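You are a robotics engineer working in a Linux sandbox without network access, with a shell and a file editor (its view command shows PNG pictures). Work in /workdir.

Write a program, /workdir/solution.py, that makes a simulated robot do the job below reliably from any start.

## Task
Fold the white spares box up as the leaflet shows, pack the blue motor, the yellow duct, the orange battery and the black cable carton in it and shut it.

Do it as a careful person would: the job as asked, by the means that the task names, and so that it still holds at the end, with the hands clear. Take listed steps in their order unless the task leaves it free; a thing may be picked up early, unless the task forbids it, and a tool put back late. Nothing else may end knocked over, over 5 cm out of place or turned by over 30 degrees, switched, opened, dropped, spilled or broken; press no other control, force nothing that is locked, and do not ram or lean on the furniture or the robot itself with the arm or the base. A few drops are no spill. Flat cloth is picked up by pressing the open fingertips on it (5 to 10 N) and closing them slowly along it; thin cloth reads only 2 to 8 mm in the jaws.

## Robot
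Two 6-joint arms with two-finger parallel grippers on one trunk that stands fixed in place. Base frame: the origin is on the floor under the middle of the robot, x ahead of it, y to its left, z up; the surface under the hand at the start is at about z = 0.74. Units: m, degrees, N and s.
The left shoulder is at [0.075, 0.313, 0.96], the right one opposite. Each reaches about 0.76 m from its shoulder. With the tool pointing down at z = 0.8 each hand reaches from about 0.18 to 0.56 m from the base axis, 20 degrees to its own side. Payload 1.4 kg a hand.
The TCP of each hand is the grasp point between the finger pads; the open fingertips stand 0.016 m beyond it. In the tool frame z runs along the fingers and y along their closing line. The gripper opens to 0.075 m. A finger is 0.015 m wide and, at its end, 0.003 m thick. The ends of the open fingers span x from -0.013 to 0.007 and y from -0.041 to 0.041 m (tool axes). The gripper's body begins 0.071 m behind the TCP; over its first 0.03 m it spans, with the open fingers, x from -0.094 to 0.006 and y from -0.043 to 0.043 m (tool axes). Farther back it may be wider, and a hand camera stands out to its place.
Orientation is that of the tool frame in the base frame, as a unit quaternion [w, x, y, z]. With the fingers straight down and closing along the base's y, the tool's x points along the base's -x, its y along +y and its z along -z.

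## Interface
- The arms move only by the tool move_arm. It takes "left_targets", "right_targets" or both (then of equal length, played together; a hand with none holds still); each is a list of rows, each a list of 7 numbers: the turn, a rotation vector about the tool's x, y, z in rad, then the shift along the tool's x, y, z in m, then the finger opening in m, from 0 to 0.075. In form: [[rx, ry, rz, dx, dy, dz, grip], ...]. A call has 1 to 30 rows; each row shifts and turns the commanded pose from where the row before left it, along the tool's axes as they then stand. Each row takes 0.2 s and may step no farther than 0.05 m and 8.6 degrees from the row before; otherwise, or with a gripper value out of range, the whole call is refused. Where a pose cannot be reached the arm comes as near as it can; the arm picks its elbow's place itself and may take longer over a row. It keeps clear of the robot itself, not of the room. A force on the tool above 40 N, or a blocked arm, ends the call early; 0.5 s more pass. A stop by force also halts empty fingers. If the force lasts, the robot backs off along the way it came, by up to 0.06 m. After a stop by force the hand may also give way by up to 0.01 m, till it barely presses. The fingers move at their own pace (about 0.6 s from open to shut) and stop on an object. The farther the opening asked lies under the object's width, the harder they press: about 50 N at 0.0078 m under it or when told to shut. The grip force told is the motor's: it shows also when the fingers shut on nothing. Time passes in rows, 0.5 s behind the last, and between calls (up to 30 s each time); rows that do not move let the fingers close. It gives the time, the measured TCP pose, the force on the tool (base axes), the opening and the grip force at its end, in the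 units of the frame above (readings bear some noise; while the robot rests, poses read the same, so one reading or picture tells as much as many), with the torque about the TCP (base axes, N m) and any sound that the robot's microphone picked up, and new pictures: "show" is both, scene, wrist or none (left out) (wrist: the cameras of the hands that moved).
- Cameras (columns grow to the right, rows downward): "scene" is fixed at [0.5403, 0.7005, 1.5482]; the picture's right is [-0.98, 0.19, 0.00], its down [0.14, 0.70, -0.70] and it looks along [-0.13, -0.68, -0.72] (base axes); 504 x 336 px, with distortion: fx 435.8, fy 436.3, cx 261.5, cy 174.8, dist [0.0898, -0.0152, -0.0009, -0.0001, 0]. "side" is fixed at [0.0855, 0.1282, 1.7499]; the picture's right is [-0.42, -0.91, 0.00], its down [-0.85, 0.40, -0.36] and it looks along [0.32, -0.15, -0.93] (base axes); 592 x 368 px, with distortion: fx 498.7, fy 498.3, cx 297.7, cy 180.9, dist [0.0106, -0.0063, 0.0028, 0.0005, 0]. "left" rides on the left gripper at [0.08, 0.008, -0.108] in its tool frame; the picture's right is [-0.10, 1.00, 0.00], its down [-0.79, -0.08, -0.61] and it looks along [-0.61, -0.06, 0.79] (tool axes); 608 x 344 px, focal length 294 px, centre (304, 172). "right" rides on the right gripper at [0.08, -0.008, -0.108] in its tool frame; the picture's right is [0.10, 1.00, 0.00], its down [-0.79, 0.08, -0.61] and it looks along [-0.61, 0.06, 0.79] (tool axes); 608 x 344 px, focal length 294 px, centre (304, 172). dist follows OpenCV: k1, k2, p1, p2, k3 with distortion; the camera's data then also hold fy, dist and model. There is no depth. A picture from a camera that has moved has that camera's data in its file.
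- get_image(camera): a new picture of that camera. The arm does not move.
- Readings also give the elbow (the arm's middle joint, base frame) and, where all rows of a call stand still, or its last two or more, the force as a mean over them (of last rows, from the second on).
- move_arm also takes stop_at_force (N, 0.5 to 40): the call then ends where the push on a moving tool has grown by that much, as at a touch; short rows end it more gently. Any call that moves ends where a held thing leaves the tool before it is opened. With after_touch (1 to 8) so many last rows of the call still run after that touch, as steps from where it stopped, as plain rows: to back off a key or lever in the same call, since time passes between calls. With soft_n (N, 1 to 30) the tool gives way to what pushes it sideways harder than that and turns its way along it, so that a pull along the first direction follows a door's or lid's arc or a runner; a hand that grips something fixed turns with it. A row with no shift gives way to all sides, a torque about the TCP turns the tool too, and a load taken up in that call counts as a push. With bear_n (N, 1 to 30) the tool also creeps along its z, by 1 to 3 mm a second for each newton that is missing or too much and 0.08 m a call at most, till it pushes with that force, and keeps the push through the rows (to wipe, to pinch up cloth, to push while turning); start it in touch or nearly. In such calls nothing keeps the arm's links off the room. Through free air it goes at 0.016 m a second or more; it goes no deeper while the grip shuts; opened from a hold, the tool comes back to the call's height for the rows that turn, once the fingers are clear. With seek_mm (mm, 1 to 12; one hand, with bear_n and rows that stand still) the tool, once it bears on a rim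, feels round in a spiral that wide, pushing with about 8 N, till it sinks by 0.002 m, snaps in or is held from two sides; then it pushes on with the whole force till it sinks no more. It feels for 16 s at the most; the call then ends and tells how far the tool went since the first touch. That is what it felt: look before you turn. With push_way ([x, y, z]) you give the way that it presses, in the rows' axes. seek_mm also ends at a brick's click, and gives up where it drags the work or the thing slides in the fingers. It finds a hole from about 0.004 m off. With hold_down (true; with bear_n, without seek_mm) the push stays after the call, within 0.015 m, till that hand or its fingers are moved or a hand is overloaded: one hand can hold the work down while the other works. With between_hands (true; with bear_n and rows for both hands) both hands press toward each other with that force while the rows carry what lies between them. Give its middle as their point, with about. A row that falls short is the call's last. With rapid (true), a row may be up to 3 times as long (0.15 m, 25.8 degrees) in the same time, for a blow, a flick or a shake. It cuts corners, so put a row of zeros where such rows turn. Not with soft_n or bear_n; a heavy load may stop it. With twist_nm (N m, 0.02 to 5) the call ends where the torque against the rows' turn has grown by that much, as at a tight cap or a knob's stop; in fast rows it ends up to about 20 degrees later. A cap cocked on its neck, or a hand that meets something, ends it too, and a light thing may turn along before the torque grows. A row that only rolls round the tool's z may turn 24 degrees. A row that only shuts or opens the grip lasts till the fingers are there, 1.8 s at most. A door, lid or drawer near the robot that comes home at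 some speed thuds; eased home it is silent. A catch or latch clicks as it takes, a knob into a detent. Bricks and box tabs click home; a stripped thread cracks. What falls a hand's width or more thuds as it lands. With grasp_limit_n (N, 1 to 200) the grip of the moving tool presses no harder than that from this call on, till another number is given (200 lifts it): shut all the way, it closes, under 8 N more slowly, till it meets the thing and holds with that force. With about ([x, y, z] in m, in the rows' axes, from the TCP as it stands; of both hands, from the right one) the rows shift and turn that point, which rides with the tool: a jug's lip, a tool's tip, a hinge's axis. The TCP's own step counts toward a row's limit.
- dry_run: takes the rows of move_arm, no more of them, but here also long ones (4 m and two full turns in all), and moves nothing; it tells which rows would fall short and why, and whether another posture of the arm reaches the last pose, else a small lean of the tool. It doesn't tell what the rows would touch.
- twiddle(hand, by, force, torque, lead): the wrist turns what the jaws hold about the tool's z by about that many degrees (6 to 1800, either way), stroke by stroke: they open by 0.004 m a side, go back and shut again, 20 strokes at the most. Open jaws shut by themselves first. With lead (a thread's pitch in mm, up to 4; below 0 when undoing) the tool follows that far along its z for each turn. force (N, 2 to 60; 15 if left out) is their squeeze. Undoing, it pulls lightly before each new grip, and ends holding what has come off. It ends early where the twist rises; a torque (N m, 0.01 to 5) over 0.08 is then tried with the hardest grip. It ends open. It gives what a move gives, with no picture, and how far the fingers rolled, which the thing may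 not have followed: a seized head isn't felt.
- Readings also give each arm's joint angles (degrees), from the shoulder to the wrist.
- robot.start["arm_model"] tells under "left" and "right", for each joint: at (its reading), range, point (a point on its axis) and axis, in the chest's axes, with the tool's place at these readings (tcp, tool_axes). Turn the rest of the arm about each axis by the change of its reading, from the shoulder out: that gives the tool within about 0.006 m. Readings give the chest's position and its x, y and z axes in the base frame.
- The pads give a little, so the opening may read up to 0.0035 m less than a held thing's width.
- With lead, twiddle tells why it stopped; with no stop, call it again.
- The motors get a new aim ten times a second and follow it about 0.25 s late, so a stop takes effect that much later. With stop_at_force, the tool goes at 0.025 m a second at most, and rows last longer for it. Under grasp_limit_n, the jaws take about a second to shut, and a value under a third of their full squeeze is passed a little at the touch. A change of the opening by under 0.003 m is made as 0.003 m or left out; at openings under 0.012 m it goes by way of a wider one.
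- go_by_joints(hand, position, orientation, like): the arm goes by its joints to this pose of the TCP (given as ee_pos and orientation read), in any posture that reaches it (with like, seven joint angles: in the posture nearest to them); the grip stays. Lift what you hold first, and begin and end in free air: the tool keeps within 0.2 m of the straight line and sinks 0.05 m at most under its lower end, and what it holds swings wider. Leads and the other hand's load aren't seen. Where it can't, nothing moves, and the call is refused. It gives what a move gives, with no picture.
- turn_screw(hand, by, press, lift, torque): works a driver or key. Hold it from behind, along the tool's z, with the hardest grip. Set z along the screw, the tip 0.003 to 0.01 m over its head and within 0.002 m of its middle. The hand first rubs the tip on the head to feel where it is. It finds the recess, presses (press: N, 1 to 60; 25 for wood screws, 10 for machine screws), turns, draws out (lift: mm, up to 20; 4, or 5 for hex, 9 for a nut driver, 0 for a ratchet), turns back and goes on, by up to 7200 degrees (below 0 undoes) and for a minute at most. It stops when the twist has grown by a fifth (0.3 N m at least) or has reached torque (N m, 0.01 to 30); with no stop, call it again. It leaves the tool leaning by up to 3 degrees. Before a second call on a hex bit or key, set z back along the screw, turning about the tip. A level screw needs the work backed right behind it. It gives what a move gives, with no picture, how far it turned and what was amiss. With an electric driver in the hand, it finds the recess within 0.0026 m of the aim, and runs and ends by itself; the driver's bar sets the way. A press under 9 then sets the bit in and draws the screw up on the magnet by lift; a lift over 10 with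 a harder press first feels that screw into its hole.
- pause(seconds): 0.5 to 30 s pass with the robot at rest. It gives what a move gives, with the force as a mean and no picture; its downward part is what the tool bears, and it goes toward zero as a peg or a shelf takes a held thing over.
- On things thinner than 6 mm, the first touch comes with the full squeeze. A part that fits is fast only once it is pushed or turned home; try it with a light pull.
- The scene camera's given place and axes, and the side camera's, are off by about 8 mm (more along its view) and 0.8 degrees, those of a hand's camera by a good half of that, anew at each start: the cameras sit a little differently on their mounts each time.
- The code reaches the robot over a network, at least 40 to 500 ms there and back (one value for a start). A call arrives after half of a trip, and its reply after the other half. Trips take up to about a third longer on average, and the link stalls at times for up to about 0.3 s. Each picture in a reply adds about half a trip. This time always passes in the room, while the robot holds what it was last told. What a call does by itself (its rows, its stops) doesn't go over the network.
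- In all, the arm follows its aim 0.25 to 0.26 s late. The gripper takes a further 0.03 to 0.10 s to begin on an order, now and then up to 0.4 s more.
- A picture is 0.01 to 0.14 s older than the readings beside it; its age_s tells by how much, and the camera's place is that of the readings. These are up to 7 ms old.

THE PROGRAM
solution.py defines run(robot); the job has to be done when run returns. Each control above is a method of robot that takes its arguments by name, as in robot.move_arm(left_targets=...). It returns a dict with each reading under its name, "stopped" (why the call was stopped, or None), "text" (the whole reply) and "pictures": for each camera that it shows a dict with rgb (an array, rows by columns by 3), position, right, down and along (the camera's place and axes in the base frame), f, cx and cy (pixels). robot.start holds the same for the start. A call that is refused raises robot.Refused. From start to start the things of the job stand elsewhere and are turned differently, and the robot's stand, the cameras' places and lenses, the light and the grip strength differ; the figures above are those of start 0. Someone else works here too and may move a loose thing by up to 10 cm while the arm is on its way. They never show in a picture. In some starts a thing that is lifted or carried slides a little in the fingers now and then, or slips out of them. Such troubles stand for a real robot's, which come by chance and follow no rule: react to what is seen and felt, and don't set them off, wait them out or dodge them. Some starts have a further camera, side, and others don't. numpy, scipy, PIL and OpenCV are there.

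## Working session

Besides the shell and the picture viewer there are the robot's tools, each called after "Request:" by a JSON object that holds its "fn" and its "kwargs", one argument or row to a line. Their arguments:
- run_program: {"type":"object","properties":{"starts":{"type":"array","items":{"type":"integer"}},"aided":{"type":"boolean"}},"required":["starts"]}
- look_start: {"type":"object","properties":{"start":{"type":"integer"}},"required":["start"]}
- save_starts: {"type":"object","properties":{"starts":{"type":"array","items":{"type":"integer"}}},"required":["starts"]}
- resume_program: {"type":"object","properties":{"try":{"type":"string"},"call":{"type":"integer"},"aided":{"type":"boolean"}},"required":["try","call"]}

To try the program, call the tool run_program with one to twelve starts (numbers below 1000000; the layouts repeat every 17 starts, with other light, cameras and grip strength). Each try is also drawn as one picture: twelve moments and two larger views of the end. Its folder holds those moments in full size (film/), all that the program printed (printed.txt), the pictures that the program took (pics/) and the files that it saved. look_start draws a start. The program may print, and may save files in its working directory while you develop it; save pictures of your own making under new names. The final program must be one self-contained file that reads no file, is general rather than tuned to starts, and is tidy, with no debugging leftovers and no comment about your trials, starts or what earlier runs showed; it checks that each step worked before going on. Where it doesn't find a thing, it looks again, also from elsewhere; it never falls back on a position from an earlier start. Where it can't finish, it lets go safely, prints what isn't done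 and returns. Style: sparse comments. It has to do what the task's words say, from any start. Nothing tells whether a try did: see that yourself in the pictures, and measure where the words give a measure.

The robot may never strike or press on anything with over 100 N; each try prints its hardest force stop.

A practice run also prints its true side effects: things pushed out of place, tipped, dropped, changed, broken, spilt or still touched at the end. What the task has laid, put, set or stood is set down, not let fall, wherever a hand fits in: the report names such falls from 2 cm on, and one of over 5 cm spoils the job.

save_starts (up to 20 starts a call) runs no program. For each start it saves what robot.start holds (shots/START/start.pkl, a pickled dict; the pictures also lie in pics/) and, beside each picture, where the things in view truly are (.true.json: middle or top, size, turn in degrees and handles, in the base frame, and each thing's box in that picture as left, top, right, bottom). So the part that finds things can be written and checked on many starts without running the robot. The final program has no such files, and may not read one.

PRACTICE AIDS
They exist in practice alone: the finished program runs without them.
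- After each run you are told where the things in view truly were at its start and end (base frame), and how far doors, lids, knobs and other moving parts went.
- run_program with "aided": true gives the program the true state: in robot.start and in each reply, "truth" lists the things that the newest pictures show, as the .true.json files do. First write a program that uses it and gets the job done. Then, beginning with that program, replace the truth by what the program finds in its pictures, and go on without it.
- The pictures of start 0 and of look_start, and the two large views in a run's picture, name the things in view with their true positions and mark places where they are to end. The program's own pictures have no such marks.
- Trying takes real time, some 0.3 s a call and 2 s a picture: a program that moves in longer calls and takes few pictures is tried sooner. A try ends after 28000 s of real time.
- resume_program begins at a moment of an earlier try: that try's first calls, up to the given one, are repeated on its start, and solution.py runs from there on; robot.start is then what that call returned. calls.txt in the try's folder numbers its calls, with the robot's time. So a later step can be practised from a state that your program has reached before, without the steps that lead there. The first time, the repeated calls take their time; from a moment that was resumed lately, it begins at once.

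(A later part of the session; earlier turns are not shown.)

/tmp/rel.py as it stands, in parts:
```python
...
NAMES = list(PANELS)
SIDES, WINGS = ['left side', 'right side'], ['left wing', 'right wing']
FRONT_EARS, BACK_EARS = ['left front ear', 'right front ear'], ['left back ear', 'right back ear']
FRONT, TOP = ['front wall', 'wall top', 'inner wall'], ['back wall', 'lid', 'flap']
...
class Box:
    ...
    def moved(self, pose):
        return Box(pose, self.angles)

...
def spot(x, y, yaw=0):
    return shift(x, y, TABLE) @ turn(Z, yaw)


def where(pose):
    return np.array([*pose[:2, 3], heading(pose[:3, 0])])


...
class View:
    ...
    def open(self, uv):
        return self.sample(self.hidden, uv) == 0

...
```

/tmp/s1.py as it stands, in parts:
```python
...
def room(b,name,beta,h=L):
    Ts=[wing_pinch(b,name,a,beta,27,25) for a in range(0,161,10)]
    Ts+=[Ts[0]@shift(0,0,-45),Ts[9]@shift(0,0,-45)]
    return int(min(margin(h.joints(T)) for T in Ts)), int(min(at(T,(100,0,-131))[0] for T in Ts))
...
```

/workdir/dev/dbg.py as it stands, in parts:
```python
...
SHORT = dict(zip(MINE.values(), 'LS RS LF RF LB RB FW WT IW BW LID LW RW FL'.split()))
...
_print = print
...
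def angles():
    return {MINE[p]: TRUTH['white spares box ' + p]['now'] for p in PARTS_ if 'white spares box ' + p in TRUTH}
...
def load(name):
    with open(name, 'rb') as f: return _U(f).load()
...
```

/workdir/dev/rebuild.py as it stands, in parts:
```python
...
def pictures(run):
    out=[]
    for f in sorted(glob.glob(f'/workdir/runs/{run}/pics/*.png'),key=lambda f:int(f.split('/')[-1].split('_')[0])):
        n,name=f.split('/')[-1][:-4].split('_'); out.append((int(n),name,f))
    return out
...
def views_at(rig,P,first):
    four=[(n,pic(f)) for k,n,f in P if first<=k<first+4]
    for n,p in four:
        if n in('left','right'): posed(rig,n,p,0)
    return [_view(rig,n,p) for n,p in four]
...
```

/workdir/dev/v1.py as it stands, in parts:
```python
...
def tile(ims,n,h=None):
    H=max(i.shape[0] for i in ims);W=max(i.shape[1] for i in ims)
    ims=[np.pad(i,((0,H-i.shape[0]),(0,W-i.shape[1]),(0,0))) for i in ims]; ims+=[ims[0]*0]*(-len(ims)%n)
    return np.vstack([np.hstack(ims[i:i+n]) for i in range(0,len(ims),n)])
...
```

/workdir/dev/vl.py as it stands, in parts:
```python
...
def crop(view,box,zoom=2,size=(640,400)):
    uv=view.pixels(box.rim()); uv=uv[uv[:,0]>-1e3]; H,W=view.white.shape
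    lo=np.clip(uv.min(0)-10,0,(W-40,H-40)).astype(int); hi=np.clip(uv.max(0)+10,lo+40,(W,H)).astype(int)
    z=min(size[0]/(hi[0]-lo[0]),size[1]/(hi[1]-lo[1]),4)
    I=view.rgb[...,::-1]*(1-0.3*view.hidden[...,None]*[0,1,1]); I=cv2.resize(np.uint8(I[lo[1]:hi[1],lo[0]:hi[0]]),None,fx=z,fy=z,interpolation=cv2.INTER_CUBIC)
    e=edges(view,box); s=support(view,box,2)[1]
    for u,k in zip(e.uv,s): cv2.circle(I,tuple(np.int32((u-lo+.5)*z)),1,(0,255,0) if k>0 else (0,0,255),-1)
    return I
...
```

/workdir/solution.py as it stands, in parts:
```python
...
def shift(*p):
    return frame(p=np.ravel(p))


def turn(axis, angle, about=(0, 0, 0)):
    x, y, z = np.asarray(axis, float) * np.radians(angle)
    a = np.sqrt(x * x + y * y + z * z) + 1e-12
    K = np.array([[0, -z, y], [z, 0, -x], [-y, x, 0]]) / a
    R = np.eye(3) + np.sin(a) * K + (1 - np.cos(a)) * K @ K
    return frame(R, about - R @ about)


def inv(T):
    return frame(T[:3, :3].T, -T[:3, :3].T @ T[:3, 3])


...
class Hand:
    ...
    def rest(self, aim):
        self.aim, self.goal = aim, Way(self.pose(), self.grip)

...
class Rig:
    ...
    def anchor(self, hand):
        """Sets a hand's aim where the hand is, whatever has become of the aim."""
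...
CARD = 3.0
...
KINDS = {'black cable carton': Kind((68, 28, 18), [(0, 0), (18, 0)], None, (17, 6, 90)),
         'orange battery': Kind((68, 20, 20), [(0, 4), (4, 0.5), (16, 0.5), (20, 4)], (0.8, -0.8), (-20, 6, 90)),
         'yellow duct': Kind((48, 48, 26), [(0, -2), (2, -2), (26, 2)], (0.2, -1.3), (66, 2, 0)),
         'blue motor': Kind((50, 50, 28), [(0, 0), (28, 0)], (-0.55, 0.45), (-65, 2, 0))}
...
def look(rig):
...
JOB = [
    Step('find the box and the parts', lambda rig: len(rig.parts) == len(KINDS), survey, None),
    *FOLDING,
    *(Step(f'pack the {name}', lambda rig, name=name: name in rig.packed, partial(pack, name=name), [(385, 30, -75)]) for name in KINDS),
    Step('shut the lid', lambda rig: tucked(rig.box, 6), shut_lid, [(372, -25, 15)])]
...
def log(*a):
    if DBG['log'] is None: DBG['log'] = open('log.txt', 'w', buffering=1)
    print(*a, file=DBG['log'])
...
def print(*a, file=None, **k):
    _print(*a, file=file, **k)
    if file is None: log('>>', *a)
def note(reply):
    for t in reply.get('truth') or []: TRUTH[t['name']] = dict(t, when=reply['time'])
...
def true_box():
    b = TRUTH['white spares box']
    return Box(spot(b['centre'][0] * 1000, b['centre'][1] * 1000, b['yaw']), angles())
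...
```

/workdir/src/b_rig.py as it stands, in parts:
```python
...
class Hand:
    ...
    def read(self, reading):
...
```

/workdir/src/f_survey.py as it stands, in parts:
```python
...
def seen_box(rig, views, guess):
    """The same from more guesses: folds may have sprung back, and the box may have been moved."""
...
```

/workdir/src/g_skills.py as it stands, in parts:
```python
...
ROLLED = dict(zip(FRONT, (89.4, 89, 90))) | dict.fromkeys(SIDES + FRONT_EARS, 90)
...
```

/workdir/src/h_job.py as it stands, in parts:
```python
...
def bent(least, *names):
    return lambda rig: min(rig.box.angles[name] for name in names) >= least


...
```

```bash
cd /workdir; export OMP_NUM_THREADS=1 OPENBLAS_NUM_THREADS=1; cat > dev/h16.py <<'E'
exec(open('/workdir/dev/rebuild.py').read().split("\nif __name__")[0])
rig=load('/workdir/dev/rig102.pkl')[0]; P=pictures('083_start102')
rig.box=Box(spot(372,-25,15),dict.fromkeys(NAMES[1:],90)|ROLLED|dict(zip(TOP,(38,5,53))))
ims=[]
for first in (747,774,793,822):
    v=views_at(rig,P,first); rig.doubt=TOP+WINGS+BACK_EARS if first!=774 else TOP
    g=rig.box.bent(dict(zip(TOP,(90,90,90)))) if first==774 else rig.box
    if first in(793,822): g=g.moved(spot(380,0,-15))
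    if first==822: g=g.bent(dict(zip(TOP,(40,25,53))))
    b,s=seen_box(rig,v,g)
    _print(first,where(b.pose),round(s,2),' '.join(f'{SHORT[n]} {a:.0f}' for n,a in b.angles.items()),flush=True)
    rig.box=b
    ims+=[crop(x,b,size=(400,300)) for x in v]
cv2.imwrite('/workdir/v/a.png',tile(ims,4))
E
time python3 dev/h16.py
```

```text
747 [363.7 -25.5   5.1] 0.67 LS 90 RS 90 LF 90 RF 90 LB 88 RB 83 FW 89 WT 89 IW 90 BW 36 LID 6 LW 91 RW 89 FL 54
774 [365.4 -46.7   3.3] 0.57 LS 90 RS 90 LF 90 RF 90 LB 87 RB 85 FW 89 WT 89 IW 90 BW 53 LID 50 LW 88 RW 89 FL -11
793 [377.8  -0.6 -15.4] 0.63 LS 90 RS 90 LF 90 RF 90 LB 78 RB 87 FW 89 WT 89 IW 90 BW 51 LID 52 LW 91 RW 87 FL -11
822 [376.9   5.9 -13.6] 0.71 LS 90 RS 90 LF 90 RF 90 LB 88 RB 86 FW 89 WT 89 IW 90 BW 24 LID 29 LW 90 RW 86 FL 104
real	0m41.614s
user	0m41.489s
sys	0m0.096s
```

View /workdir/v/a.png

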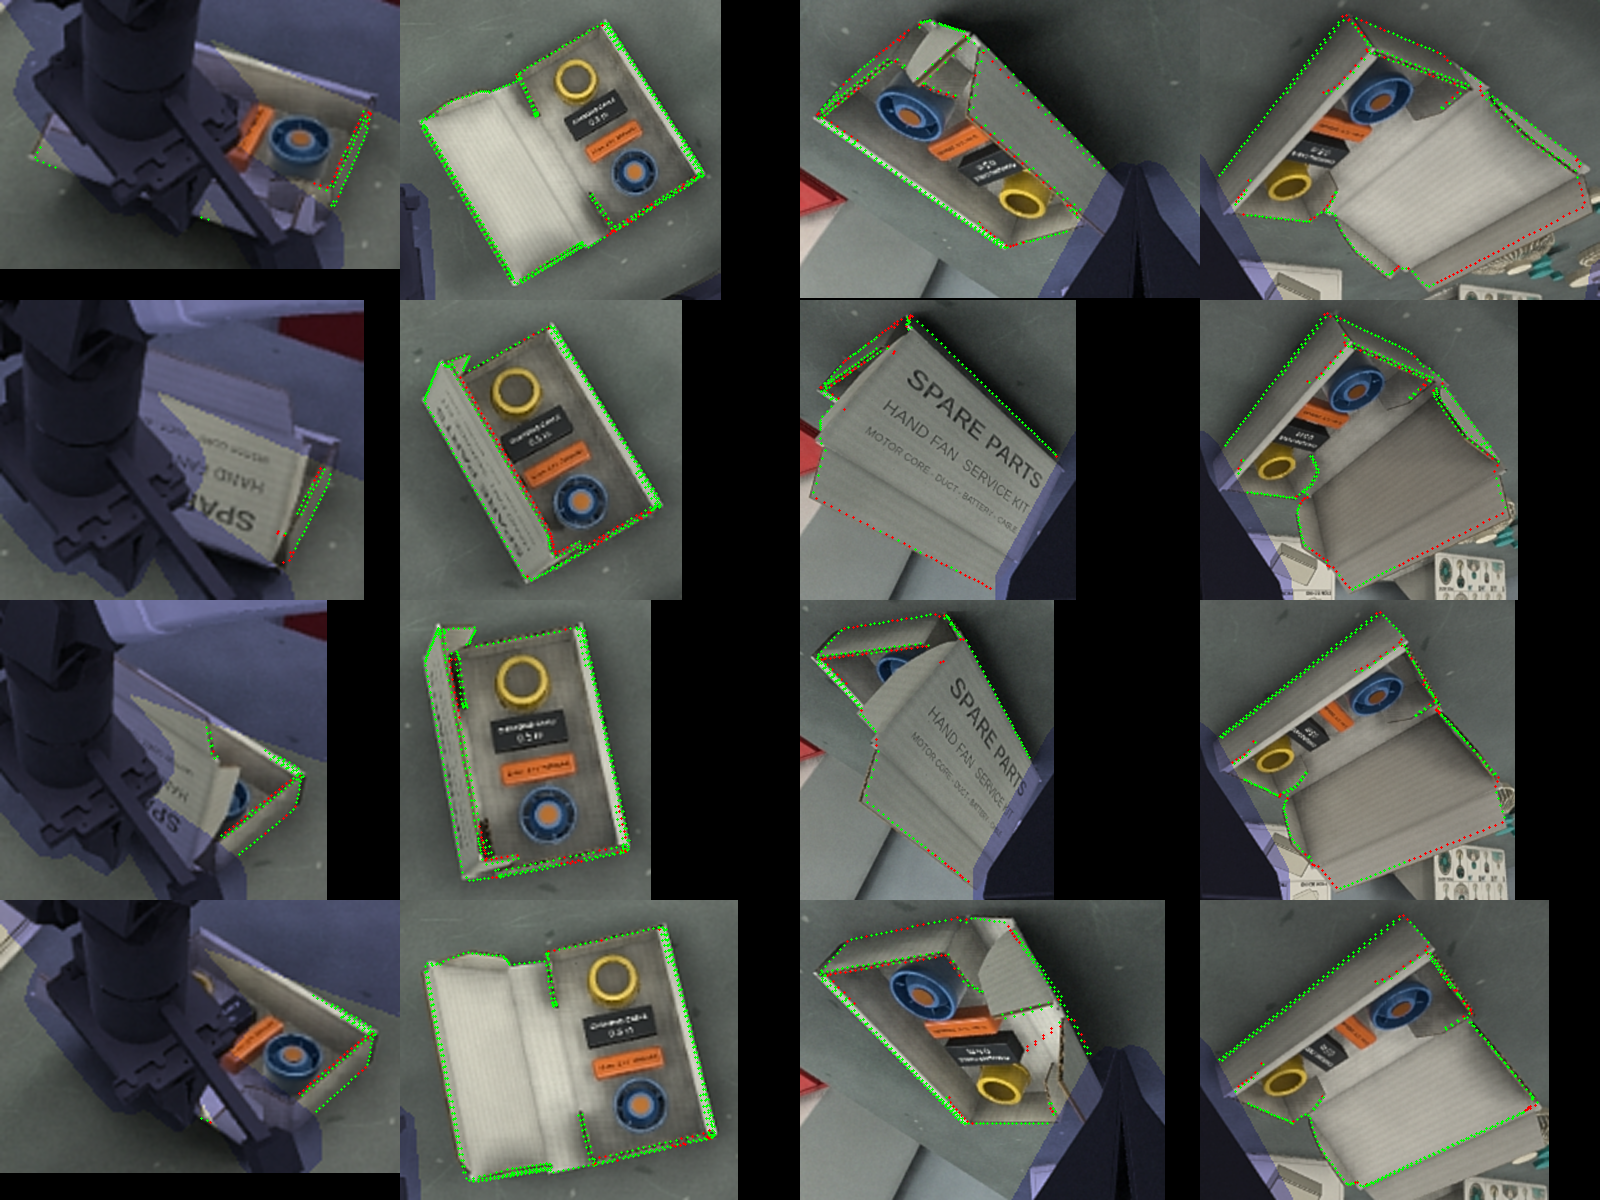

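```bash
cd /workdir; cat mk.sh; cat dev/r1.py; ls src dev | tr '\n' ' '; grep -n "def RESUMED" -B30 -A30 solution.py | sed -n 1,110p
```

```text
#!/bin/bash
cat src/[a-z]_*.py dev/dbg.py "$@" > solution.py
DBG['stop'] = 6; DBG['most'] = 5
_RES = RESUMED
def RESUMED(robot):
    rig = _RES(robot); rig.fallen = getattr(rig, 'fallen', set()); rig.room.margin = getattr(rig.room, 'margin', 9)
    return rig
dev: a2.py a3.py cheat.py clear.py dbg.py e.py e1.py e2.py e3.py e4.py e5.py f1.py f10.py f2.py f3.py f4.py f5.py f6.py f7.py f8.py f9.py fake.py feas.py fit0.py g0.py h1.py h10.py h11.py h12.py h13.py h14.py h15.py h16.py h2.py h3.py h4.py h5.py h6.py h7.py h8.py h9.py inj.py j.py kin.py layouts.py lib.py maps maps_083_start109.pkl mark.py mont.py motion.py p.py p50.py probe.npz q.py q2.py q3.py q4.py q5.py q6.py q7.py q8.py q9.py r.py r1.py raw.py rebuild.py rig102.pkl rig102a.pkl s7.py shut_ok.py shv.py snap.py stiff.py stop5.py sub.py sum.py t.py t1.py tips.py top.py v1.py v2.py v3.py v4.py v5.py v6.py v7.py v8.py v9.py vg.py vh.py vl.py vp.py vt.py  src: a_kin.py b_rig.py c_box.py d_eye.py e_room.py f_survey.py g_skills.py h_job.py 2202-    if isinstance(v, (float, np.floating)): return f'{v:.2f}' if abs(v) <= 1 else f'{v:.1f}'
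2203-    return str(v)
2204-def NOTE(rig, label, *values):
2205-    if not rig.rehearsing: log(' ', rig.reply['time'], label, *map(fmt, values))
2206-def PRESSED(rig, presses):
2207-    if not rig.rehearsing: NOTE(rig, 'pressed', *[h.touch() - w.pose[:3, 3] for h, w in presses.items()])
2208-class _P(pickle.Pickler):
2209-    def persistent_id(s, o):
2210-        if o is DBG.get('robot'): return 'robot'
2211-        if isinstance(o, type) and globals().get(o.__name__) is o and o.__name__ in ('Rig', 'Hand', 'Way', 'Box', 'Room', 'Part', 'View'): return o.__name__
2212-class _U(pickle.Unpickler):
2213-    def persistent_load(s, k): return DBG.get('robot') if k == 'robot' else globals()[k]
2214-def save(name, thing):
2215-    with open(name, 'wb') as f: _P(f).dump(thing)
2216-def load(name):
2217-    with open(name, 'rb') as f: return _U(f).load()
2218-def key(r): return '%07.1f_%d' % (r['time'], round(1e4 * sum(r['left_ee_pos']) + 3e4 * sum(r['right_ee_pos'])))
2219-def SURVEY(rig, views):
2220-    save('survey.pkl', dict(start=rig.robot.start, views=pack_views(views), truth=TRUTH))
2221-def MARK(rig):
2222-    if rig.stage:
2223-        save(f'state_{key(rig.reply)}.pkl', (rig, TRUTH))
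2224-        if DBG.get('stage') != rig.stage: log('==', rig.reply['time'], 'stage', rig.stage, JOB[rig.stage].what, '| cpu', round(_time.process_time()))
2225-        if rig.stage == 1 and 'white spares box' in TRUTH and DBG.get('stage') != 1:
2226-            DBG['gauge'] = rig.gauge = rig.box.pose @ inv(true_box().pose)
2227-            log('  box', where(rig.box.pose), 'off', where(rig.box.pose) - where(true_box().pose), 'near/right', rig.room.near, rig.room.right, SCORES)
2228-            for n, p in rig.parts.items():
2229-                if n in TRUTH: log('  ', n, where(p.pose), 'off', p.pose[:2, 3] - at(rig.gauge, 1000 * np.array(TRUTH[n]['centre']))[:2], 0 if p.round else round(wrap(where(p.pose)[2] - TRUTH[n]['yaw'], 180)))
2230-        DBG['stage'] = rig.stage
2231-        if rig.stage >= DBG.get('stop', 99): raise SystemExit
2232:def RESUMED(robot):
2233-    DBG['robot'] = robot; note(robot.start)
2234-    if robot.start['time'] > 0:
2235-        rig, truth = load(min(sorted(glob.glob('/workdir/runs/*/state_*_*.pkl'))[::-1], key=lambda f: np.abs(np.array(f[:-4].split('_')[-2:], float) - np.array(key(robot.start).split('_'), float)) @ (20, 1))); TRUTH.update(truth); DBG['stage'] = -1; rig.fixed = getattr(rig, 'fixed', ROLLED if rig.stage > 5 else ())
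2236-    else:
2237-        rig = Rig(robot); rig.reply = robot.start
2238-    return rig
2239-def LOOKED(rig, views, guess, box, share):
2240-    t = rig.reply['time']
2241-    for v in views: note(dict(truth=getattr(v, 'truth', None), time=t))
2242-    rig.swept = []
2243-    save('look_%07.1f.pkl' % t, (rig, pack_views(views), guess, box, TRUTH))
2244-    text = f'  {t} look {where(box.pose)} share {share:.2f}'
2245-    if 'white spares box' in TRUTH and hasattr(rig, 'gauge'):
2246-        true = true_box(); true = true.moved(rig.gauge @ true.pose); a = angles()
2247-        fresh = lambda n: any(TRUTH.get('white spares box ' + p, {}).get('when', -9) >= t - 0.1 for p in PARTS_ if MINE[p] == n)
2248-        text += f' off {where(inv(true.pose) @ box.pose)} ' + ' '.join(f'{SHORT[n]} {box.angles[n]:.0f}/{a.get(n, np.nan):.0f}' + '?' * (not fresh(n)) for n in box.angles if n in rig.doubt or abs(box.angles[n] - a.get(n, 0)) > 3)
2249-        if DBG['cheat'] and (np.abs(where(inv(true.pose) @ box.pose)).max() > 4 or any(fresh(n) and abs(box.angles[n] - a[n]) > 4 for n in a)):
2250-            box = (true if np.abs(where(inv(true.pose) @ box.pose)).max() > 4 else box).bent(box.angles | {n: a[n] for n in a if fresh(n)}); text += ' CHEAT'
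2251-    else:
2252-        text += ' ' + ' '.join(f'{SHORT[n]} {box.angles[n]:.0f}' for n in box.angles if n in rig.doubt or abs(box.angles[n] - guess.angles[n]) > 3)
2253-    log(text)
2254-    return box
2255-def PEEKED(rig, views):
2256-    t = rig.reply['time']; rig.swept = []
2257-    save('peek_%07.1f.pkl' % t, (rig, pack_views(views), rig.box, rig.box, TRUTH))
2258-    if 'white spares box' in TRUTH and hasattr(rig, 'gauge'):
2259-        off = where(inv(rig.gauge @ true_box().pose) @ rig.box.pose)
2260-        if np.abs(off).max() > 4: log('  ', t, 'PEEK box off', off)
2261-_view = Rig.view
2262-def _view_with_truth(self, name, picture=None):
```

```bash
cd /workdir; sed -n 1,243p src/b_rig.py
```

```text
Way = namedtuple('Way', 'pose grip force torque', defaults=(None, np.zeros(3), np.zeros(3)))


def as_way(way):
    return way if isinstance(way, Way) else Way(way)


def up(way, height, grip=None):
    way = as_way(way)
    return Way(shift(0, 0, height) @ way.pose, way.grip if grip is None else grip)


def gist(how):
    return [round(v / 12) if isinstance(v, float) else v for v in how if not isinstance(v, (list, np.ndarray))]


def play(force):
    """How far the readings run ahead of a loaded fingertip."""
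    return np.array([2.2, 2.2, 0.7]) * force / np.hypot(np.linalg.norm(force), 2.5) + np.array([0.28, 0.28, 0.1]) * force


class Hand:
    """One arm. Its poses are those of the point between the fingertips, as it truly lies."""

    def __init__(self, name, reading):
        self.name = name
        self.side = 1 if name == 'left' else -1
        self.shoulder = SHOULDER * [1, -self.side, 1]
        self.aim = None
        self.read(reading)
        self.mount = inv(links(self.side, self.q)[-1] @ shift(TCP_TO_TIP)) @ lens(reading['pictures'][name])
        self.correct(np.zeros(18))
        self.load = np.zeros((0, 4))
        self.grip = min(self.gap, 75)
        self.rest(self.motors)

    def read(self, reading):
        w, *xyz = reading[self.name + '_orientation']
        R = Rotation.from_quat([*xyz, w]).as_matrix()
        self.q = self.motors = solve(self.side, frame(R, 1000 * np.array(reading[self.name + '_ee_pos'])))
        if self.aim is not None:
            self.q = self.motors - BACKLASH * np.tanh((self.aim - self.motors) / 0.12)
        self.gap = 1000 * reading[self.name + '_finger_gap']
        self.force = np.array(reading[self.name + '_force'])

    def correct(self, errors):
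        """Takes in the joints' offsets and how far the arm's foot and the camera lie off their places."""
        self.offsets = errors[:6] + (0.3, 1.3, 0, 0, 0.3, 0)
        self.foot = shift(self.shoulder) @ nudge(errors[6:12] + (0, 0, 0, 0, -1.1, 0)) @ shift(-self.shoulder)
        self.camera = self.mount @ nudge(errors[12:])

    def rest(self, aim):
        self.aim, self.goal = aim, Way(self.pose(), self.grip)

    def pose(self, q=None):
        q = self.q if q is None else q
        return self.foot @ links(self.side, q + self.offsets + droop(q))[-1] @ shift(TCP_TO_TIP)

    def eye(self, q=None):
        return self.pose(q) @ self.camera

    def body(self, q=None, gap=None):
        q = self.q if q is None else q
        return body([self.foot @ T for T in links(self.side, q + self.offsets + droop(q))], self.gap if gap is None else gap)

    def told(self, q=None, gap=None):
        """The arm where its aim lies; this is what the robot keeps clear of itself."""
        aim = self.aim if q is None else q + self.aim - self.q
        return np.vstack(body(links(self.side, aim), self.gap if gap is None else gap)[:6])

    def joints(self, pose):
        q = solve(self.side, inv(self.foot) @ pose @ shift(-TCP_TO_TIP)) - self.offsets
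        return q - droop(q - droop(q))

    def slack(self, way):
        q = self.joints(way.pose)
        return min(margin(q), margin(q + self.bias(way, q)) + 2) if way.force.any() else margin(q)

    def nearest(self, pose):
        """Joint angles that come near a pose, be it in reach or not."""
        for lean in range(0, 45, 3):
            along = np.cross(pose[:3, 3] - self.shoulder, Z)
            q = self.joints(turn(unit(along), lean, pose[:3, 3]) @ pose)
            if q[2] > LIMITS[2, 0] + 4 and q[3] < LIMITS[3, 1] - 2:
                break
        return np.clip(q, LIMITS[:, 0] + 1.5, LIMITS[:, 1] - 1.5)

    def bias(self, way, q):
        """How far the soft joints' aims must lie off q to press as the way asks."""
        J = jacobian(self.side, q)
        return J.T @ np.r_[way.force, way.torque] / STIFFNESS + np.degrees(np.linalg.solve(J, np.r_[play(way.force), 0, 0, 0]))

    def touch(self, point=(0, 0, 0)):
        """Where a point of the fingertips lies under the present load."""
        return at(self.pose(), point) - play(self.push())

    def push(self):
        """The force that the fingertips put on the world, from how far the joints have given way."""
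        J = jacobian(self.side, self.q)[:3].T / (STIFFNESS * STICK)[:, None]
        return np.linalg.lstsq(J, (self.aim - self.q) / STICK, rcond=None)[0]

    def lead(self, ways):
        """Joint aims that run ahead of the ways by what the joints' friction holds back."""
        last = self.joints(self.goal.pose)
        ahead = np.clip(self.aim - last - self.bias(self.goal, last), -1.5 * STICK, 1.5 * STICK)
        aims = []
        for way in ways:
            q = self.joints(way.pose)
            ahead += np.clip(np.abs(q - last) / 0.25, 0, 1) * (np.sign(q - last) * STICK - ahead)
            aims.append(q + ahead + self.bias(way, q))
            last = q
        return aims

    def trimmed(self):
        """The joint aim that should take out the present error in free air."""
        error = self.joints(self.goal.pose) - self.q
        sign = np.sign(error)
        ahead = sign * np.clip(sign * (self.aim - self.q), 0.8 * STICK, 2.5 * STICK)
        return np.where(np.abs(error) > 0.08, self.q + error + ahead, self.aim)

    def step(self, aim):
        return inv(links(self.side, self.aim)[-1]) @ links(self.side, aim)[-1]

    def row(self, aim, grip):
        aim = np.clip(aim, LIMITS[:, 0] + 0.1, LIMITS[:, 1] - 0.1)
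        step, self.aim, self.grip = self.step(aim), aim, grip
        return [round(float(v), 7) for v in (*np.radians(spin(step)), *step[:3, 3] / 1000, np.clip(grip, 0, 75) / 1000)]


class Rig:
    """The robot, with what it knows of the room, the box and the parts."""

    def __init__(self, robot):
        self.robot, self.reply = robot, robot.start
        self.left, self.right = self.hands = [Hand(name, robot.start) for name in ('left', 'right')]
        self.eyes = {name: lens(picture) for name, picture in robot.start['pictures'].items() if name not in ('left', 'right')}
        self.room = self.box = None
        self.parts, self.packed, self.held, self.fallen = {}, {}, None, set()
        self.stage, self.tidy = 0, False
        self.doubt, self.fixed, self.heard = (), (), ''
        self.rehearsing, self.ease, self.swept = False, 1, []
        self.failed, self.tried = [], []

    def other(self, hand):
        return self.left if hand is self.right else self.right

    def facing(self, crease):
        """The hand on whose side a panel lies."""
        return self.left if crease[1, 1] > 0 else self.right

    def take(self, reply):
        for hand in self.hands:
            hand.read(reply)
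        self.heard += ' '.join(re.findall(r'heard.*', reply['text']))
        self.reply = reply
        debug(self)
        return reply

    def pause(self, seconds):
        if not self.rehearsing:
            self.take(self.robot.pause(seconds=seconds))

    def view(self, name, picture=None):
        picture = picture or self.robot.get_image(camera=name)['pictures'][name]
        hand = next((h for h in self.hands if h.name == name), None)
        view = View(name, picture, hand.eye() if hand else self.eyes[name])
        view.hand, view.q = hand, hand and hand.q
        view.arms = [(h, h.q, h.gap) for h in self.hands]
        view.hide()
        return view

    def send(self, steps, jolts=0, **options):
        """Plays steps of {hand: (joint aim, grip)}. A stop drops both hands' aims; after a jolt they are taken up again."""
        while steps:
            moving = list(steps[0])
            rows, sent = {h: [] for h in moving}, [{h: (h.aim, h.grip) for h in self.hands}]
            while steps and len(sent) <= 30 and list(steps[0]) == moving:
                gone = [h.step(steps[0][h][0]) for h in moving]
                parts = 1 + int(max(max(np.linalg.norm(T[:3, 3]) / 48, np.linalg.norm(spin(T)) / 8.3) for T in gone))
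                step = steps.pop(0) if parts == 1 else {h: (h.aim + (q - h.aim) / parts, g) for h, (q, g) in steps[0].items()}
                for h in moving:
                    rows[h].append(h.row(*step[h]))
                sent.append(sent[-1] | step)
            try:
                reply = self.take(self.robot.move_arm(**{h.name + '_targets': rows[h] for h in moving}, show='none', **options))
            except self.robot.Refused as refusal:
                for h in moving:
                    h.aim, h.grip = sent[0][h]
                raise Trouble(str(refusal))
            if reply['stopped'] or 'now the measured' in reply['text']:
                row = re.search(r'row (\d+)', reply['stopped'] or '')
                for h in self.hands:
                    h.aim = h.motors
                if not jolts:
                    raise Trouble(reply['stopped'] or 'the arm was stopped')
                jolts, row = jolts - 1, int(row[1]) if row else len(sent)
                steps = [{h: (h.aim + t * (q - h.aim), g) for h, (q, g) in sent[row - 1].items()}
                         for t in np.linspace(0, 1, 11)[1:]] + sent[row:] + steps
            elif short := re.search(r'out of reach.*?row (\d+)', reply['text']):
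                for h in moving:
                    h.aim, h.grip = sent[int(short[1]) - 1][h]
                raise Trouble('the arm fell short')

    def anchor(self, hand):
        """Sets a hand's aim where the hand is, whatever has become of the aim."""
        q = np.clip(hand.motors, LIMITS[:, 0] + 2, LIMITS[:, 1] - 2)
        pose = links(hand.side, q)[-1]
        with suppress(self.robot.Refused):
            self.take(self.robot.go_by_joints(hand=hand.name, position=(pose[:3, 3] / 1000).tolist(), like=list(self.reply[hand.name + '_joint angles']),
                                              orientation=np.roll(Rotation.from_matrix(pose[:3, :3]).as_quat(), 1).tolist()))
            hand.aim = q
        hand.rest(hand.aim)

    def move(self, paths, speed=120):
        """Plays ways for one hand or, in step, for both."""
        ways = {h: [h.goal] for h in paths}
        for step in zip(*paths.values()):
            ends, count = dict(zip(paths, map(as_way, step))), 1
            for h, b in ends.items():
                a = ways[h][-1]
                b = ends[h] = b._replace(grip=a.grip if b.grip is None else b.grip)
                gone = inv(a.pose) @ b.pose
                far = np.linalg.norm(gone[:3, 3]) + 2.5 * np.linalg.norm(b.force - a.force)
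                count = max(count, far / (0.2 * speed), abs(b.grip - a.grip) / max(0.2 * speed, 12),
                            np.linalg.norm(spin(gone)) / min(7, 0.12 * speed))
            count = int(np.ceil(count / (6 if self.rehearsing else 1) - 0.05))
            for h, b in ends.items():
                a = ways[h][-1]
                ways[h] += [Way(blend(a.pose, b.pose, t), *(u + t * (v - u) for u, v in zip(a[1:], b[1:])))
                            for t in np.arange(1, count + 1) / count]
        for h, path in ways.items():
            self.need(min(map(h.slack, path[1:])) / 5, f'the {h.name} hand cannot reach so far')
        if self.rehearsing:
            for step in list(zip(*ways.values()))[1:]:
                self.imagine(dict(zip(paths, step)))
        else:
            aims = [zip(h.lead(path[1:]), [way.grip for way in path[1:]]) for h, path in ways.items()]
            pressing = any(way.force.any() or way.torque.any() for path in ways.values() for way in path)
            self.send([dict(zip(paths, step)) for step in zip(*aims)], jolts=3 if pressing else 0)
        for h in paths:
            h.goal = ways[h][-1]
```

```bash
cd /workdir; sed -n 1,32p dev/dbg.py; sed -n '/^_view = Rig.view/,$p' dev/dbg.py; cat dev/inj.py dev/snap.py | head -60; grep -n "^STIFFNESS\|^STICK\|^BACKLASH" src/*.py; sed -n 283,325p src/b_rig.py
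```

```text
import pickle, os, sys, glob, time as _time
np.set_printoptions(precision=1, suppress=True, linewidth=200)
PARTS_ = ['left side', 'right side', 'left front ear', 'right front ear', 'left back ear', 'right back ear', 'front wall', 'wall top', 'inner wall', 'back wall', 'lid', 'left lid wing', 'right lid wing', 'lid flap']
MINE = {p: p.replace('lid wing', 'wing').replace('lid flap', 'flap') for p in PARTS_}
SHORT = dict(zip(MINE.values(), 'LS RS LF RF LB RB FW WT IW BW LID LW RW FL'.split()))
TRUTH = {}; WHY = []; SCORES = {}; ROUGH = {}; STEPS = []; DBG = dict(calls=0, log=None, cheat=False)
def log(*a):
    if DBG['log'] is None: DBG['log'] = open('log.txt', 'w', buffering=1)
    print(*a, file=DBG['log'])
_print = print
def print(*a, file=None, **k):
    _print(*a, file=file, **k)
    if file is None: log('>>', *a)
def note(reply):
    for t in reply.get('truth') or []: TRUTH[t['name']] = dict(t, when=reply['time'])
def debug(rig):
    r = rig.reply; note(r)
    for line in r['text'].splitlines():
        if not re.match(r'(time|(left|right)_[a-z_ ]*|(left|right) joints allow[^:]*|chest \w+|stopped[^:]*|stops so far):', line) and 'mean' not in line[:60]: log('  !', r['time'], line[:260])
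    if r['stopped']: log("  ! stopped", r['time'], r["stopped"][:120])
def angles():
    return {MINE[p]: TRUTH['white spares box ' + p]['now'] for p in PARTS_ if 'white spares box ' + p in TRUTH}
def true_box():
    b = TRUTH['white spares box']
    return Box(spot(b['centre'][0] * 1000, b['centre'][1] * 1000, b['yaw']), angles())
def pack_views(views):
    return [(v.name, v.picture, [(q, g) for h, q, g in v.arms]) for v in views]
def fmt(v):
    if isinstance(v, Hand): return v.name
    if isinstance(v, (tuple, list)): return '(' + ' '.join(map(fmt, v)) + ')'
    if isinstance(v, (float, np.floating)): return f'{v:.2f}' if abs(v) <= 1 else f'{v:.1f}'
_view = Rig.view
def _view_with_truth(self, name, picture=None):
    if picture is None:
        r = self.robot.get_image(camera=name); note(dict(r, time=self.reply['time'])); picture = r['pictures'][name]
    return _view(self, name, picture)
Rig.view = _view_with_truth
_run = run
def run(robot):
    try: _run(robot)
    except SystemExit: print('debug stop')
    except Exception:
        import traceback; log(traceback.format_exc()); raise
_debug, _send = debug, Rig.send
def debug(rig):
    _debug(rig)
    if DBG.get('trace'):
        a = angles(); b = TRUTH['white spares box']
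        log('     ', rig.reply['time'], [round(1000 * v) for v in b['centre']], b['yaw'], b['tilt'], *[f'{SHORT[n]}={a[n]:.1f}' for n in NAMES if n in a and SHORT[n] in DBG['trace'].split() and TRUTH['white spares box ' + next(p for p in PARTS_ if MINE[p] == n)]['when'] == rig.reply['time']], *[h.push() for h in rig.hands if h.name in DBG['trace']])
def _split_send(self, steps, jolts=0, **options):
    n = DBG.get('split') or 10 ** 6
    for i in range(0, len(steps), n): _send(self, steps[i:i + n], jolts, **options)
Rig.send = _split_send
_MARK = MARK
def MARK(rig):
    _MARK(rig); DBG['marks'] = DBG.get('marks', 0) + 1
    if DBG['marks'] > DBG.get('most', 999): raise SystemExit
import random
_init = Rig.__init__
def _init2(self, robot):
    _init(self, robot); self.eyes.pop('side', None)
    r = random.Random(int(1e4 * abs(sum(robot.start['left_ee_pos']) + 7 * sum(robot.start['right_ee_pos'])) + 1e4 * robot.start['pictures']['scene']['position'][0]))
    DBG['drops'] = {n: r.choice([0, 12, 25, 45, 130]) for n in r.sample(list(KINDS), 2)}
    DBG['front'] = r.choice(['deaf', 'early', '', ''])
    log('inject', DBG['drops'], DBG['front'])
Rig.__init__ = _init2
_put = put
def put(rig, hand, name, end):
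    if not rig.rehearsing and boxed(rig, end) and name in DBG['drops']:
        d = DBG['drops'].pop(name); start = hand.goal.pose
        lift(rig, hand, height=56)
        rig.travel({hand: up(blend(end, start, min(d / np.linalg.norm((end - start)[:3, 3]), 0.9)), 56)})
        rig.squeeze(hand, KINDS[name].size[1] + 8); hand.gap = 0
        raise Trouble(f'injected drop {d}')
    _put(rig, hand, name, end)
_latch = latch
def latch(rig, hand):
    how = '' if rig.rehearsing else DBG.pop('front', '')
    if how == 'early':
        raise Trouble('injected early')
    _latch(rig, hand)
    if how == 'deaf':
        rig.fixed, rig.doubt = (), FRONT + BACK_EARS

def SNAP(rig, label):
    if rig.rehearsing: return
    out = []
    for name in (*rig.eyes, 'left', 'right'):
        v = rig.view(name); uv = v.pixels(rig.box.rim()); uv = uv[uv[:, 0] > -1e3]; H, W = v.white.shape
        lo = np.clip(uv.min(0) - 25, 0, (W - 40, H - 40)).astype(int); hi = np.clip(uv.max(0) + 25, lo + 40, (W, H)).astype(int)
        z = min(600 / (hi[0] - lo[0]), 380 / (hi[1] - lo[1]), 5)
        I = cv2.resize(np.uint8(v.rgb[lo[1]:hi[1], lo[0]:hi[0], ::-1]), None, fx=z, fy=z, interpolation=cv2.INTER_CUBIC)
        T = np.zeros((380, 600, 3), np.uint8); T[:I.shape[0], :I.shape[1]] = I[:380, :600]; out.append(T)
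    out += [0 * out[0]] * (len(out) % 2)
    cv2.imwrite(f'snap_{label}.png', np.vstack([np.hstack(out[i:i + 2]) for i in range(0, len(out), 2)]))
    a = angles(); log('  snap', label, *[f'{SHORT[n]}={a[n]:.0f}' + '?' * (TRUTH['white spares box ' + next(p for p in PARTS_ if MINE[p] == n)]['when'] < rig.reply['time']) for n in NAMES if n in a])
src/a_kin.py:97:STIFFNESS = np.radians([80e3, 80e3, 80e3, 10e3, 10e3, 10e3])
src/a_kin.py:98:STICK = np.array([0.46, 0.85, 0.62, 0.42, 0.42, 0.4])
src/a_kin.py:99:BACKLASH = np.array([0.17, 0, 0, 0, 0, 0])
        if ease < (0.2 if self.rehearsing else 0):
            raise Trouble(what)

    def expect(self, fact, what):
        if not (fact or self.rehearsing):
            raise Trouble(what)

    def imagine(self, ways):
        for h, way in ways.items():
            h.q, h.gap = h.joints(way.pose), way.grip
            h.aim = h.q + h.bias(way, h.q) if way.force.any() else h.q
            self.need(way.pose[2, 3] > TABLE + 6 or self.room.bears(way.pose[:3, 3]), 'a finger would miss the table')
        self.need(self.clearance({h: (h.q, h.gap) for h in ways}, working=True) / 15, 'an arm would come too near something')

    def rehearse(self, skill, *how):
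        """Goes through a skill in thought only; gives its ease and what it would sweep over."""
        kept = [(thing, copy(vars(thing))) for thing in (self, *self.hands)]
        self.rehearsing, self.ease, self.swept = True, 1, []
        self.parts, self.packed = copy(self.parts), copy(self.packed)
        try:
            skill(self, *how)
            return self.ease, self.swept
        except Trouble as trouble:
            WHY.append(str(trouble))
            return 0, self.swept
        finally:
            for thing, state in kept:
                vars(thing).update(state)

    def choose(self, skill, ways):
        """The first way in which a skill would go with ease, else the easiest, else None."""
        best, most, wanted = None, 0, 0.85
        for how in ways:
            trust = 0.3 ** self.failed.count(gist(how))
            ease = trust > most and trust * self.rehearse(skill, *how)[0]
            if ease > most:
                best, most = how, ease
            wanted -= 0.05 if ease and trust == 1 else 0.005 * bool(most)
            if most >= wanted:
                break
        return best

    def do(self, skill, ways=((),)):
```

```bash
cd /workdir; cat > dev/r2.py <<'E'
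DBG['most'] = 5; DBG['trace'] = 'BW LID FL RB LB RW LW left right'
def RESUMED(robot):
    DBG['robot'] = robot; note(robot.start)
    rig = load('/workdir/dev/rig102.pkl')[0]; rig.reply = robot.start; DBG['stage'] = -1
    rig.packed = {name: shift(*KINDS[name].berth[:2], CARD) @ turn(Z, KINDS[name].berth[2]) for name in KINDS}
    rig.box = Box(spot(363.7, -25.5, 5.1), dict.fromkeys(NAMES[1:], 90) | ROLLED | dict(zip(TOP, (36, 6, 54))))
    for h in rig.hands:
        h.aim = None; h.read(robot.start); h.grip = 0; h.rest(h.motors); rig.anchor(h)
    rig.doubt = TOP + WINGS + BACK_EARS
    look(rig)
    rig.gauge = rig.box.pose @ inv(true_box().pose)
    log('gauge', where(rig.gauge), where(rig.box.pose), where(true_box().pose), angles())
    return rig
E
./mk.sh dev/r2.py; python3 -c "import ast;ast.parse(open('/workdir/solution.py').read())"; grep -n "^TOP\|^WINGS\|^BACK_EARS" src/*.py
```

```text
(no output)
```

```bash
cd /workdir; grep -n "TOP\b.*=\|WINGS.*=" src/c_box.py; export OMP_NUM_THREADS=1; python3 - <<'E'
exec(open('/workdir/solution.py').read())
rig=load('/workdir/dev/rig102.pkl')[0]
print(rig.stage, JOB[rig.stage].what, rig.parts, rig.tidy, rig.fixed, rig.room.margin, rig.fallen, TOP, WINGS, BACK_EARS)
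E
rm -f log.txt
```

```text
34:SIDES, WINGS = ['left side', 'right side'], ['left wing', 'right wing']
36:FRONT, TOP = ['front wall', 'wall top', 'inner wall'], ['back wall', 'lid', 'flap']
14 shut the lid {} True {'front wall': 89.4, 'wall top': 89, 'inner wall': 90, 'left side': 90, 'right side': 90, 'left front ear': 90, 'right front ear': 90} 9 set() ['back wall', 'lid', 'flap'] ['left wing', 'right wing'] ['left back ear', 'right back ear']
```

Request:
{"fn": "resume_program", "kwargs": {
  "try": "083_start102",
  "call": 720,
  "aided": true
}}

```text
start 102: the program ran to its end; ended at 1103 s after 36 calls; force stops 0; side effects: none; picture: runs/084_start102/film.png
truly, at the start (base frame, m): white spares box middle [0.442, 0.069, 0.741], turned 101.0 degrees; blue motor middle [0.34, 0.307, 0.754], turned -18.0 degrees; white spares box inside top [0.44, 0.069, 0.743], turned 101.0 degrees; yellow duct middle [0.546, 0.265, 0.753], turned 122.0 degrees; orange battery middle [0.26, -0.199, 0.75], turned -120.0 degrees; black cable carton middle [0.348, -0.211, 0.749], turned -78.0 degrees; white spares box left lid wing middle [0.309, -0.071, 0.741], turned to 0.0 degrees (shut 90.0, open 0.0); white spares box left back ear middle [0.387, -0.065, 0.741], turned to 0.0 degrees (shut 90.0, open 0.0); white spares box lid middle [0.29, 0.04, 0.741], turned to -0.0 degrees (shut 90.0, open 0.0); white spares box left side middle [0.465, -0.051, 0.741], turned to 0.0 degrees (shut 90.0, open 0.0); white spares box back wall middle [0.363, 0.054, 0.741], turned to -0.0 degrees (shut 90.0, open 0.0); white spares box lid flap middle [0.221, 0.026, 0.741], turned to 0.0 degrees (shut 90.0, open 0.0); white spares box right lid wing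 middle [0.266, 0.149, 0.741], turned to 0.0 degrees (shut 90.0, open 0.0); white spares box right back ear middle [0.341, 0.174, 0.741], turned to 0.0 degrees (shut 90.0, open 0.0); white spares box right side middle [0.418, 0.189, 0.741], turned to 0.0 degrees (shut 90.0, open 0.0); white spares box left front ear middle [0.545, -0.035, 0.741], turned to -0.0 degrees (shut 90.0, open 0.0)
truly, at the end (base frame, m): white spares box inside top [0.371, -0.034, 0.743], turned 5.0 degrees; spinner nut middle [0.315, 0.505, 0.749], turned -90.0 degrees; guard ring nut middle [0.31, 0.585, 0.746], turned -90.0 degrees; front guard middle [0.465, 0.545, 0.767], turned -90.0 degrees; white spares box wall top middle [0.376, -0.092, 0.783], turned to 86.6 degrees (shut 90.0, open 0.0)
truly, parts that move: white spares box left lid wing turns from 90 (shut) to 0 (open) degrees: 0 at the start, 0 to 157.7 on the way, 90.4 at the end; white spares box left back ear turns from 90 (shut) to 0 (open) degrees: 0 at the start, -76.3 to 157.5 on the way, 89.4 at the end; white spares box lid turns from 90 (shut) to 0 (open) degrees: -0 at the start, -0.1 to 96.1 on the way, 95.9 at the end; white spares box left side turns from 90 (shut) to 0 (open) degrees: 0 at the start, -0.1 to 160 on the way, 91.6 at the end; white spares box back wall turns from 90 (shut) to 0 (open) degrees: -0 at the start, -0.2 to 90.6 on the way, 87.1 at the end; white spares box lid flap turns from 90 (shut) to 0 (open) degrees: 0 at the start, -12.5 to 127.5 on the way, 83.6 at the end; white spares box right lid wing turns from 90 (shut) to 0 (open) degrees: 0 at the start, 0 to 157.3 on the way, 90.1 at the end; white spares box right back ear turns from 90 (shut) to 0 (open) degrees: 0 at the start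, -75.2 to 152.2 on the way, 89.4 at the end
The box is folded, packed and shut.
```

```bash
cd /workdir; cat runs/084_start102/log.txt | cut -c1-220
```

```text
      1044.3 [371, -28, 741] 5.0 0 LB=90.1 BW=37.6 LID=4.2 LW=90.8 RW=90.4 FL=54.9 [0.  0.  0.2] [-0.4 -0.1  1.2]
      1045.3 [371, -28, 741] 5.0 0 LB=90.1 BW=37.6 LID=4.2 LW=90.8 RW=90.4 FL=54.9 [0.  0.1 0.2] [ 0.1  0.1 -0.4]
      1046.5 [371, -28, 741] 5.0 0 LB=90.1 BW=37.6 LID=4.2 LW=90.8 RW=90.4 FL=54.9 [-0.   0.3  1.8] [-0.5 -0.4  1.9]
      1047.7 [371, -28, 741] 5.0 0 LB=90.1 BW=37.6 LID=4.2 LW=90.8 RW=90.4 FL=54.9 [-0.   0.3  1.8] [-0.5 -0.4  1.9]
  1047.7 look [363.1 -26.2   5.3] share 0.71 LB 86 RB 85 BW 36 LID 7 LW 91 RW 89 FL 51
gauge [-8.   0.1  0.3] [363.1 -26.2   5.3] [371. -28.   5.] {'left front ear': 89.5, 'left back ear': 90.1, 'right back ear': 87.4, 'front wall': 89.3, 'wall top': 86.7, 'inner wall': 92.3, 'back wall': 37.6, 'lid': 4.2,
== 1047.7 stage 14 shut the lid | cpu 3
  1047.7 shut the lid 0.56
      1057.4 [371, -28, 741] 5.0 0 LB=90.1 LID=4.2 LW=90.8 RW=90.4 FL=54.9 [0.5 0.6 1.9] [ 0.1  1.7 -1.4]
      1060.6 [371, -27, 741] 5.0 0 BW=37.6 LID=4.2 LW=90.8 RW=90.4 FL=54.9 [ 0.1 -2.3 -2.8] [ 0.4  2.  -2.3]
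      1064.5 [371, -29, 741] 6.0 0 LB=90.2 RB=90.1 BW=90.6 LID=63.3 LW=90.8 RW=90.4 FL=54.8 [-0.  -0.4 -4.3] [ 0.3  2.1 -1.4]
  1064.5 over 26.8
      1066.5 [371, -29, 741] 6.0 0 LB=90.2 RB=90.0 BW=90.6 LID=63.0 LW=90.8 RW=90.4 FL=54.8 [ 0.2  0.5 -1. ] [ 0.1 -0.5  0.3]
      1067.5 [371, -29, 741] 6.0 0 LB=90.2 RB=90.0 BW=90.6 LID=63.0 LW=90.8 RW=90.4 FL=54.8 [ 0.1  0.6 -1. ] [ 0.4  1.4 -3.6]
  1067.5 behind 26.0 [-1.   7.  25.9]
      1069.0 [371, -29, 741] 6.0 0 LB=90.2 RB=90.0 BW=90.6 LID=63.8 LW=90.8 RW=90.4 FL=54.7 [ 0.2 -2.1 -4.1] [-0.1 -0.2 -0.8]
  1069.0 tuck 0 ajar 26.9 27 [-1.9  3.6 32.6] fence 20.6 52.5 55
      1069.9 [371, -29, 741] 6.0 0 LB=90.2 RB=90.0 BW=90.6 LID=63.8 LW=90.8 RW=90.4 FL=54.7 [ 0.2 -2.  -4.1] [-0.1 -0.  -0.9]
  1069.9 tuck 0 ajar 26.8 27.0 [-1.9  3.6 32.5] fence 17.2 52.3 55.0
      1070.9 [371, -29, 741] 6.0 0 LB=90.2 RB=90.0 BW=90.6 LID=63.8 LW=90.8 RW=90.4 FL=54.7 [ 0.2 -2.  -4.1] [-0.1 -0.2 -0.3]
  1070.9 tuck 0 ajar 26.8 27.0 [-1.9  3.6 32.5] fence 12.4 52.1 55.0
      1071.9 [371, -29, 741] 6.0 0 LB=90.2 RB=90.0 BW=90.6 LID=64.0 LW=90.8 RW=90.4 FL=56.3 [ 0.4 -3.1 -4.6] [-0.   1.2 -1.2]
  1071.9 tuck 1 ajar 26.8 27.0 [-2.   4.  32.3] fence 9.3 52.5 55.0
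      1072.9 [371, -29, 741] 6.0 0 LB=90.2 RB=90.0 BW=90.6 LID=63.9 LW=90.8 RW=90.4 FL=61.2 [ 0.5 -3.9 -5.1] [-0.1  2.9 -1.5]
  1072.9 tuck 2 ajar 26.8 27.0 [-2.1  4.2 32.2] fence 8.6 50.3 55.0
      1074.3 [371, -32, 741] 5.0 0 LB=90.2 RB=90.1 BW=90.6 LID=60.4 LW=90.8 RW=90.4 FL=91.0 [ 1.2 -7.  -7.6] [-1.1  5.4  0.7]
  1074.3 tuck 5 ajar 29.0 27.0 [-2.3  3.3 34.4] fence -2.4 45.5 55.0
      1075.5 [372, -41, 741] 5.0 0 LB=90.2 RB=90.0 BW=90.6 LID=54.6 LW=90.8 RW=90.4 FL=127.5 [ 1.5 -8.  -9.8] [-1.6  3.2  6.5]
  1075.5 tuck 7 ajar 29.9 24.5 [-2.3 -0.9 35.2] fence -17.7 50.9 59.9
      1077.1 [372, -43, 741] 5.0 0 LB=90.2 RB=89.4 BW=87.0 LID=70.5 LW=90.8 RW=90.4 FL=120.8 [  1.1  -5.9 -21.9] [-1.1  4.3  3.8]
      1079.3 [371, -36, 741] 5.0 0 LB=89.4 RB=89.4 BW=88.0 LID=95.5 LW=90.4 RW=90.1 FL=86.8 [ -0.4  -1.2 -14.3] [-0.1 -1.6  3. ]
  1079.3 in -4.0
      1081.2 [371, -36, 741] 5.0 0 LB=89.4 RB=89.4 BW=87.5 LID=96.1 LW=90.4 RW=90.1 FL=86.0 [ -0.2   0.  -17.2] [-0.1 -0.9  1.8]
      1082.1 [371, -36, 741] 5.0 0 LB=89.4 RB=89.4 BW=87.5 LID=96.0 LW=90.4 RW=90.1 FL=85.9 [ -0.2   0.9 -18.1] [-0.1 -0.9  1.9]
  1082.1 home -4.4
      1084.5 [371, -36, 741] 5.0 0 LB=89.4 RB=89.4 BW=87.1 LID=95.9 LW=90.4 RW=90.1 FL=83.6 [0.1 1.2 2.8] [-0.1 -0.9  2. ]
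      1089.2 [371, -36, 741] 5.0 0 LB=89.4 RB=89.4 BW=87.1 LID=95.9 LW=90.4 FL=83.6 [ 0.3 -0.7 -0.4] [ 0.1  0.4 -1. ]
      1090.4 [371, -36, 741] 5.0 0 LB=89.4 RB=89.4 BW=87.1 LID=95.9 LW=90.4 FL=83.6 [ 0.3 -0.7 -0.6] [ 0.1  0.3 -0.9]
  1090.4 look [364.6 -34.6   4.6] share 0.72 off [ 1.4 -0.5 -0.7] RF 90/nan? LB 85/89 RB 85/89 BW 83/87 LID 104/96 FL 53/84
      1102.5 [371, -36, 741] 5.0 0 [-0.7 -0.3  3.9] [-0.7  0.6  3.9]
>> The box is folded, packed and shut.
```

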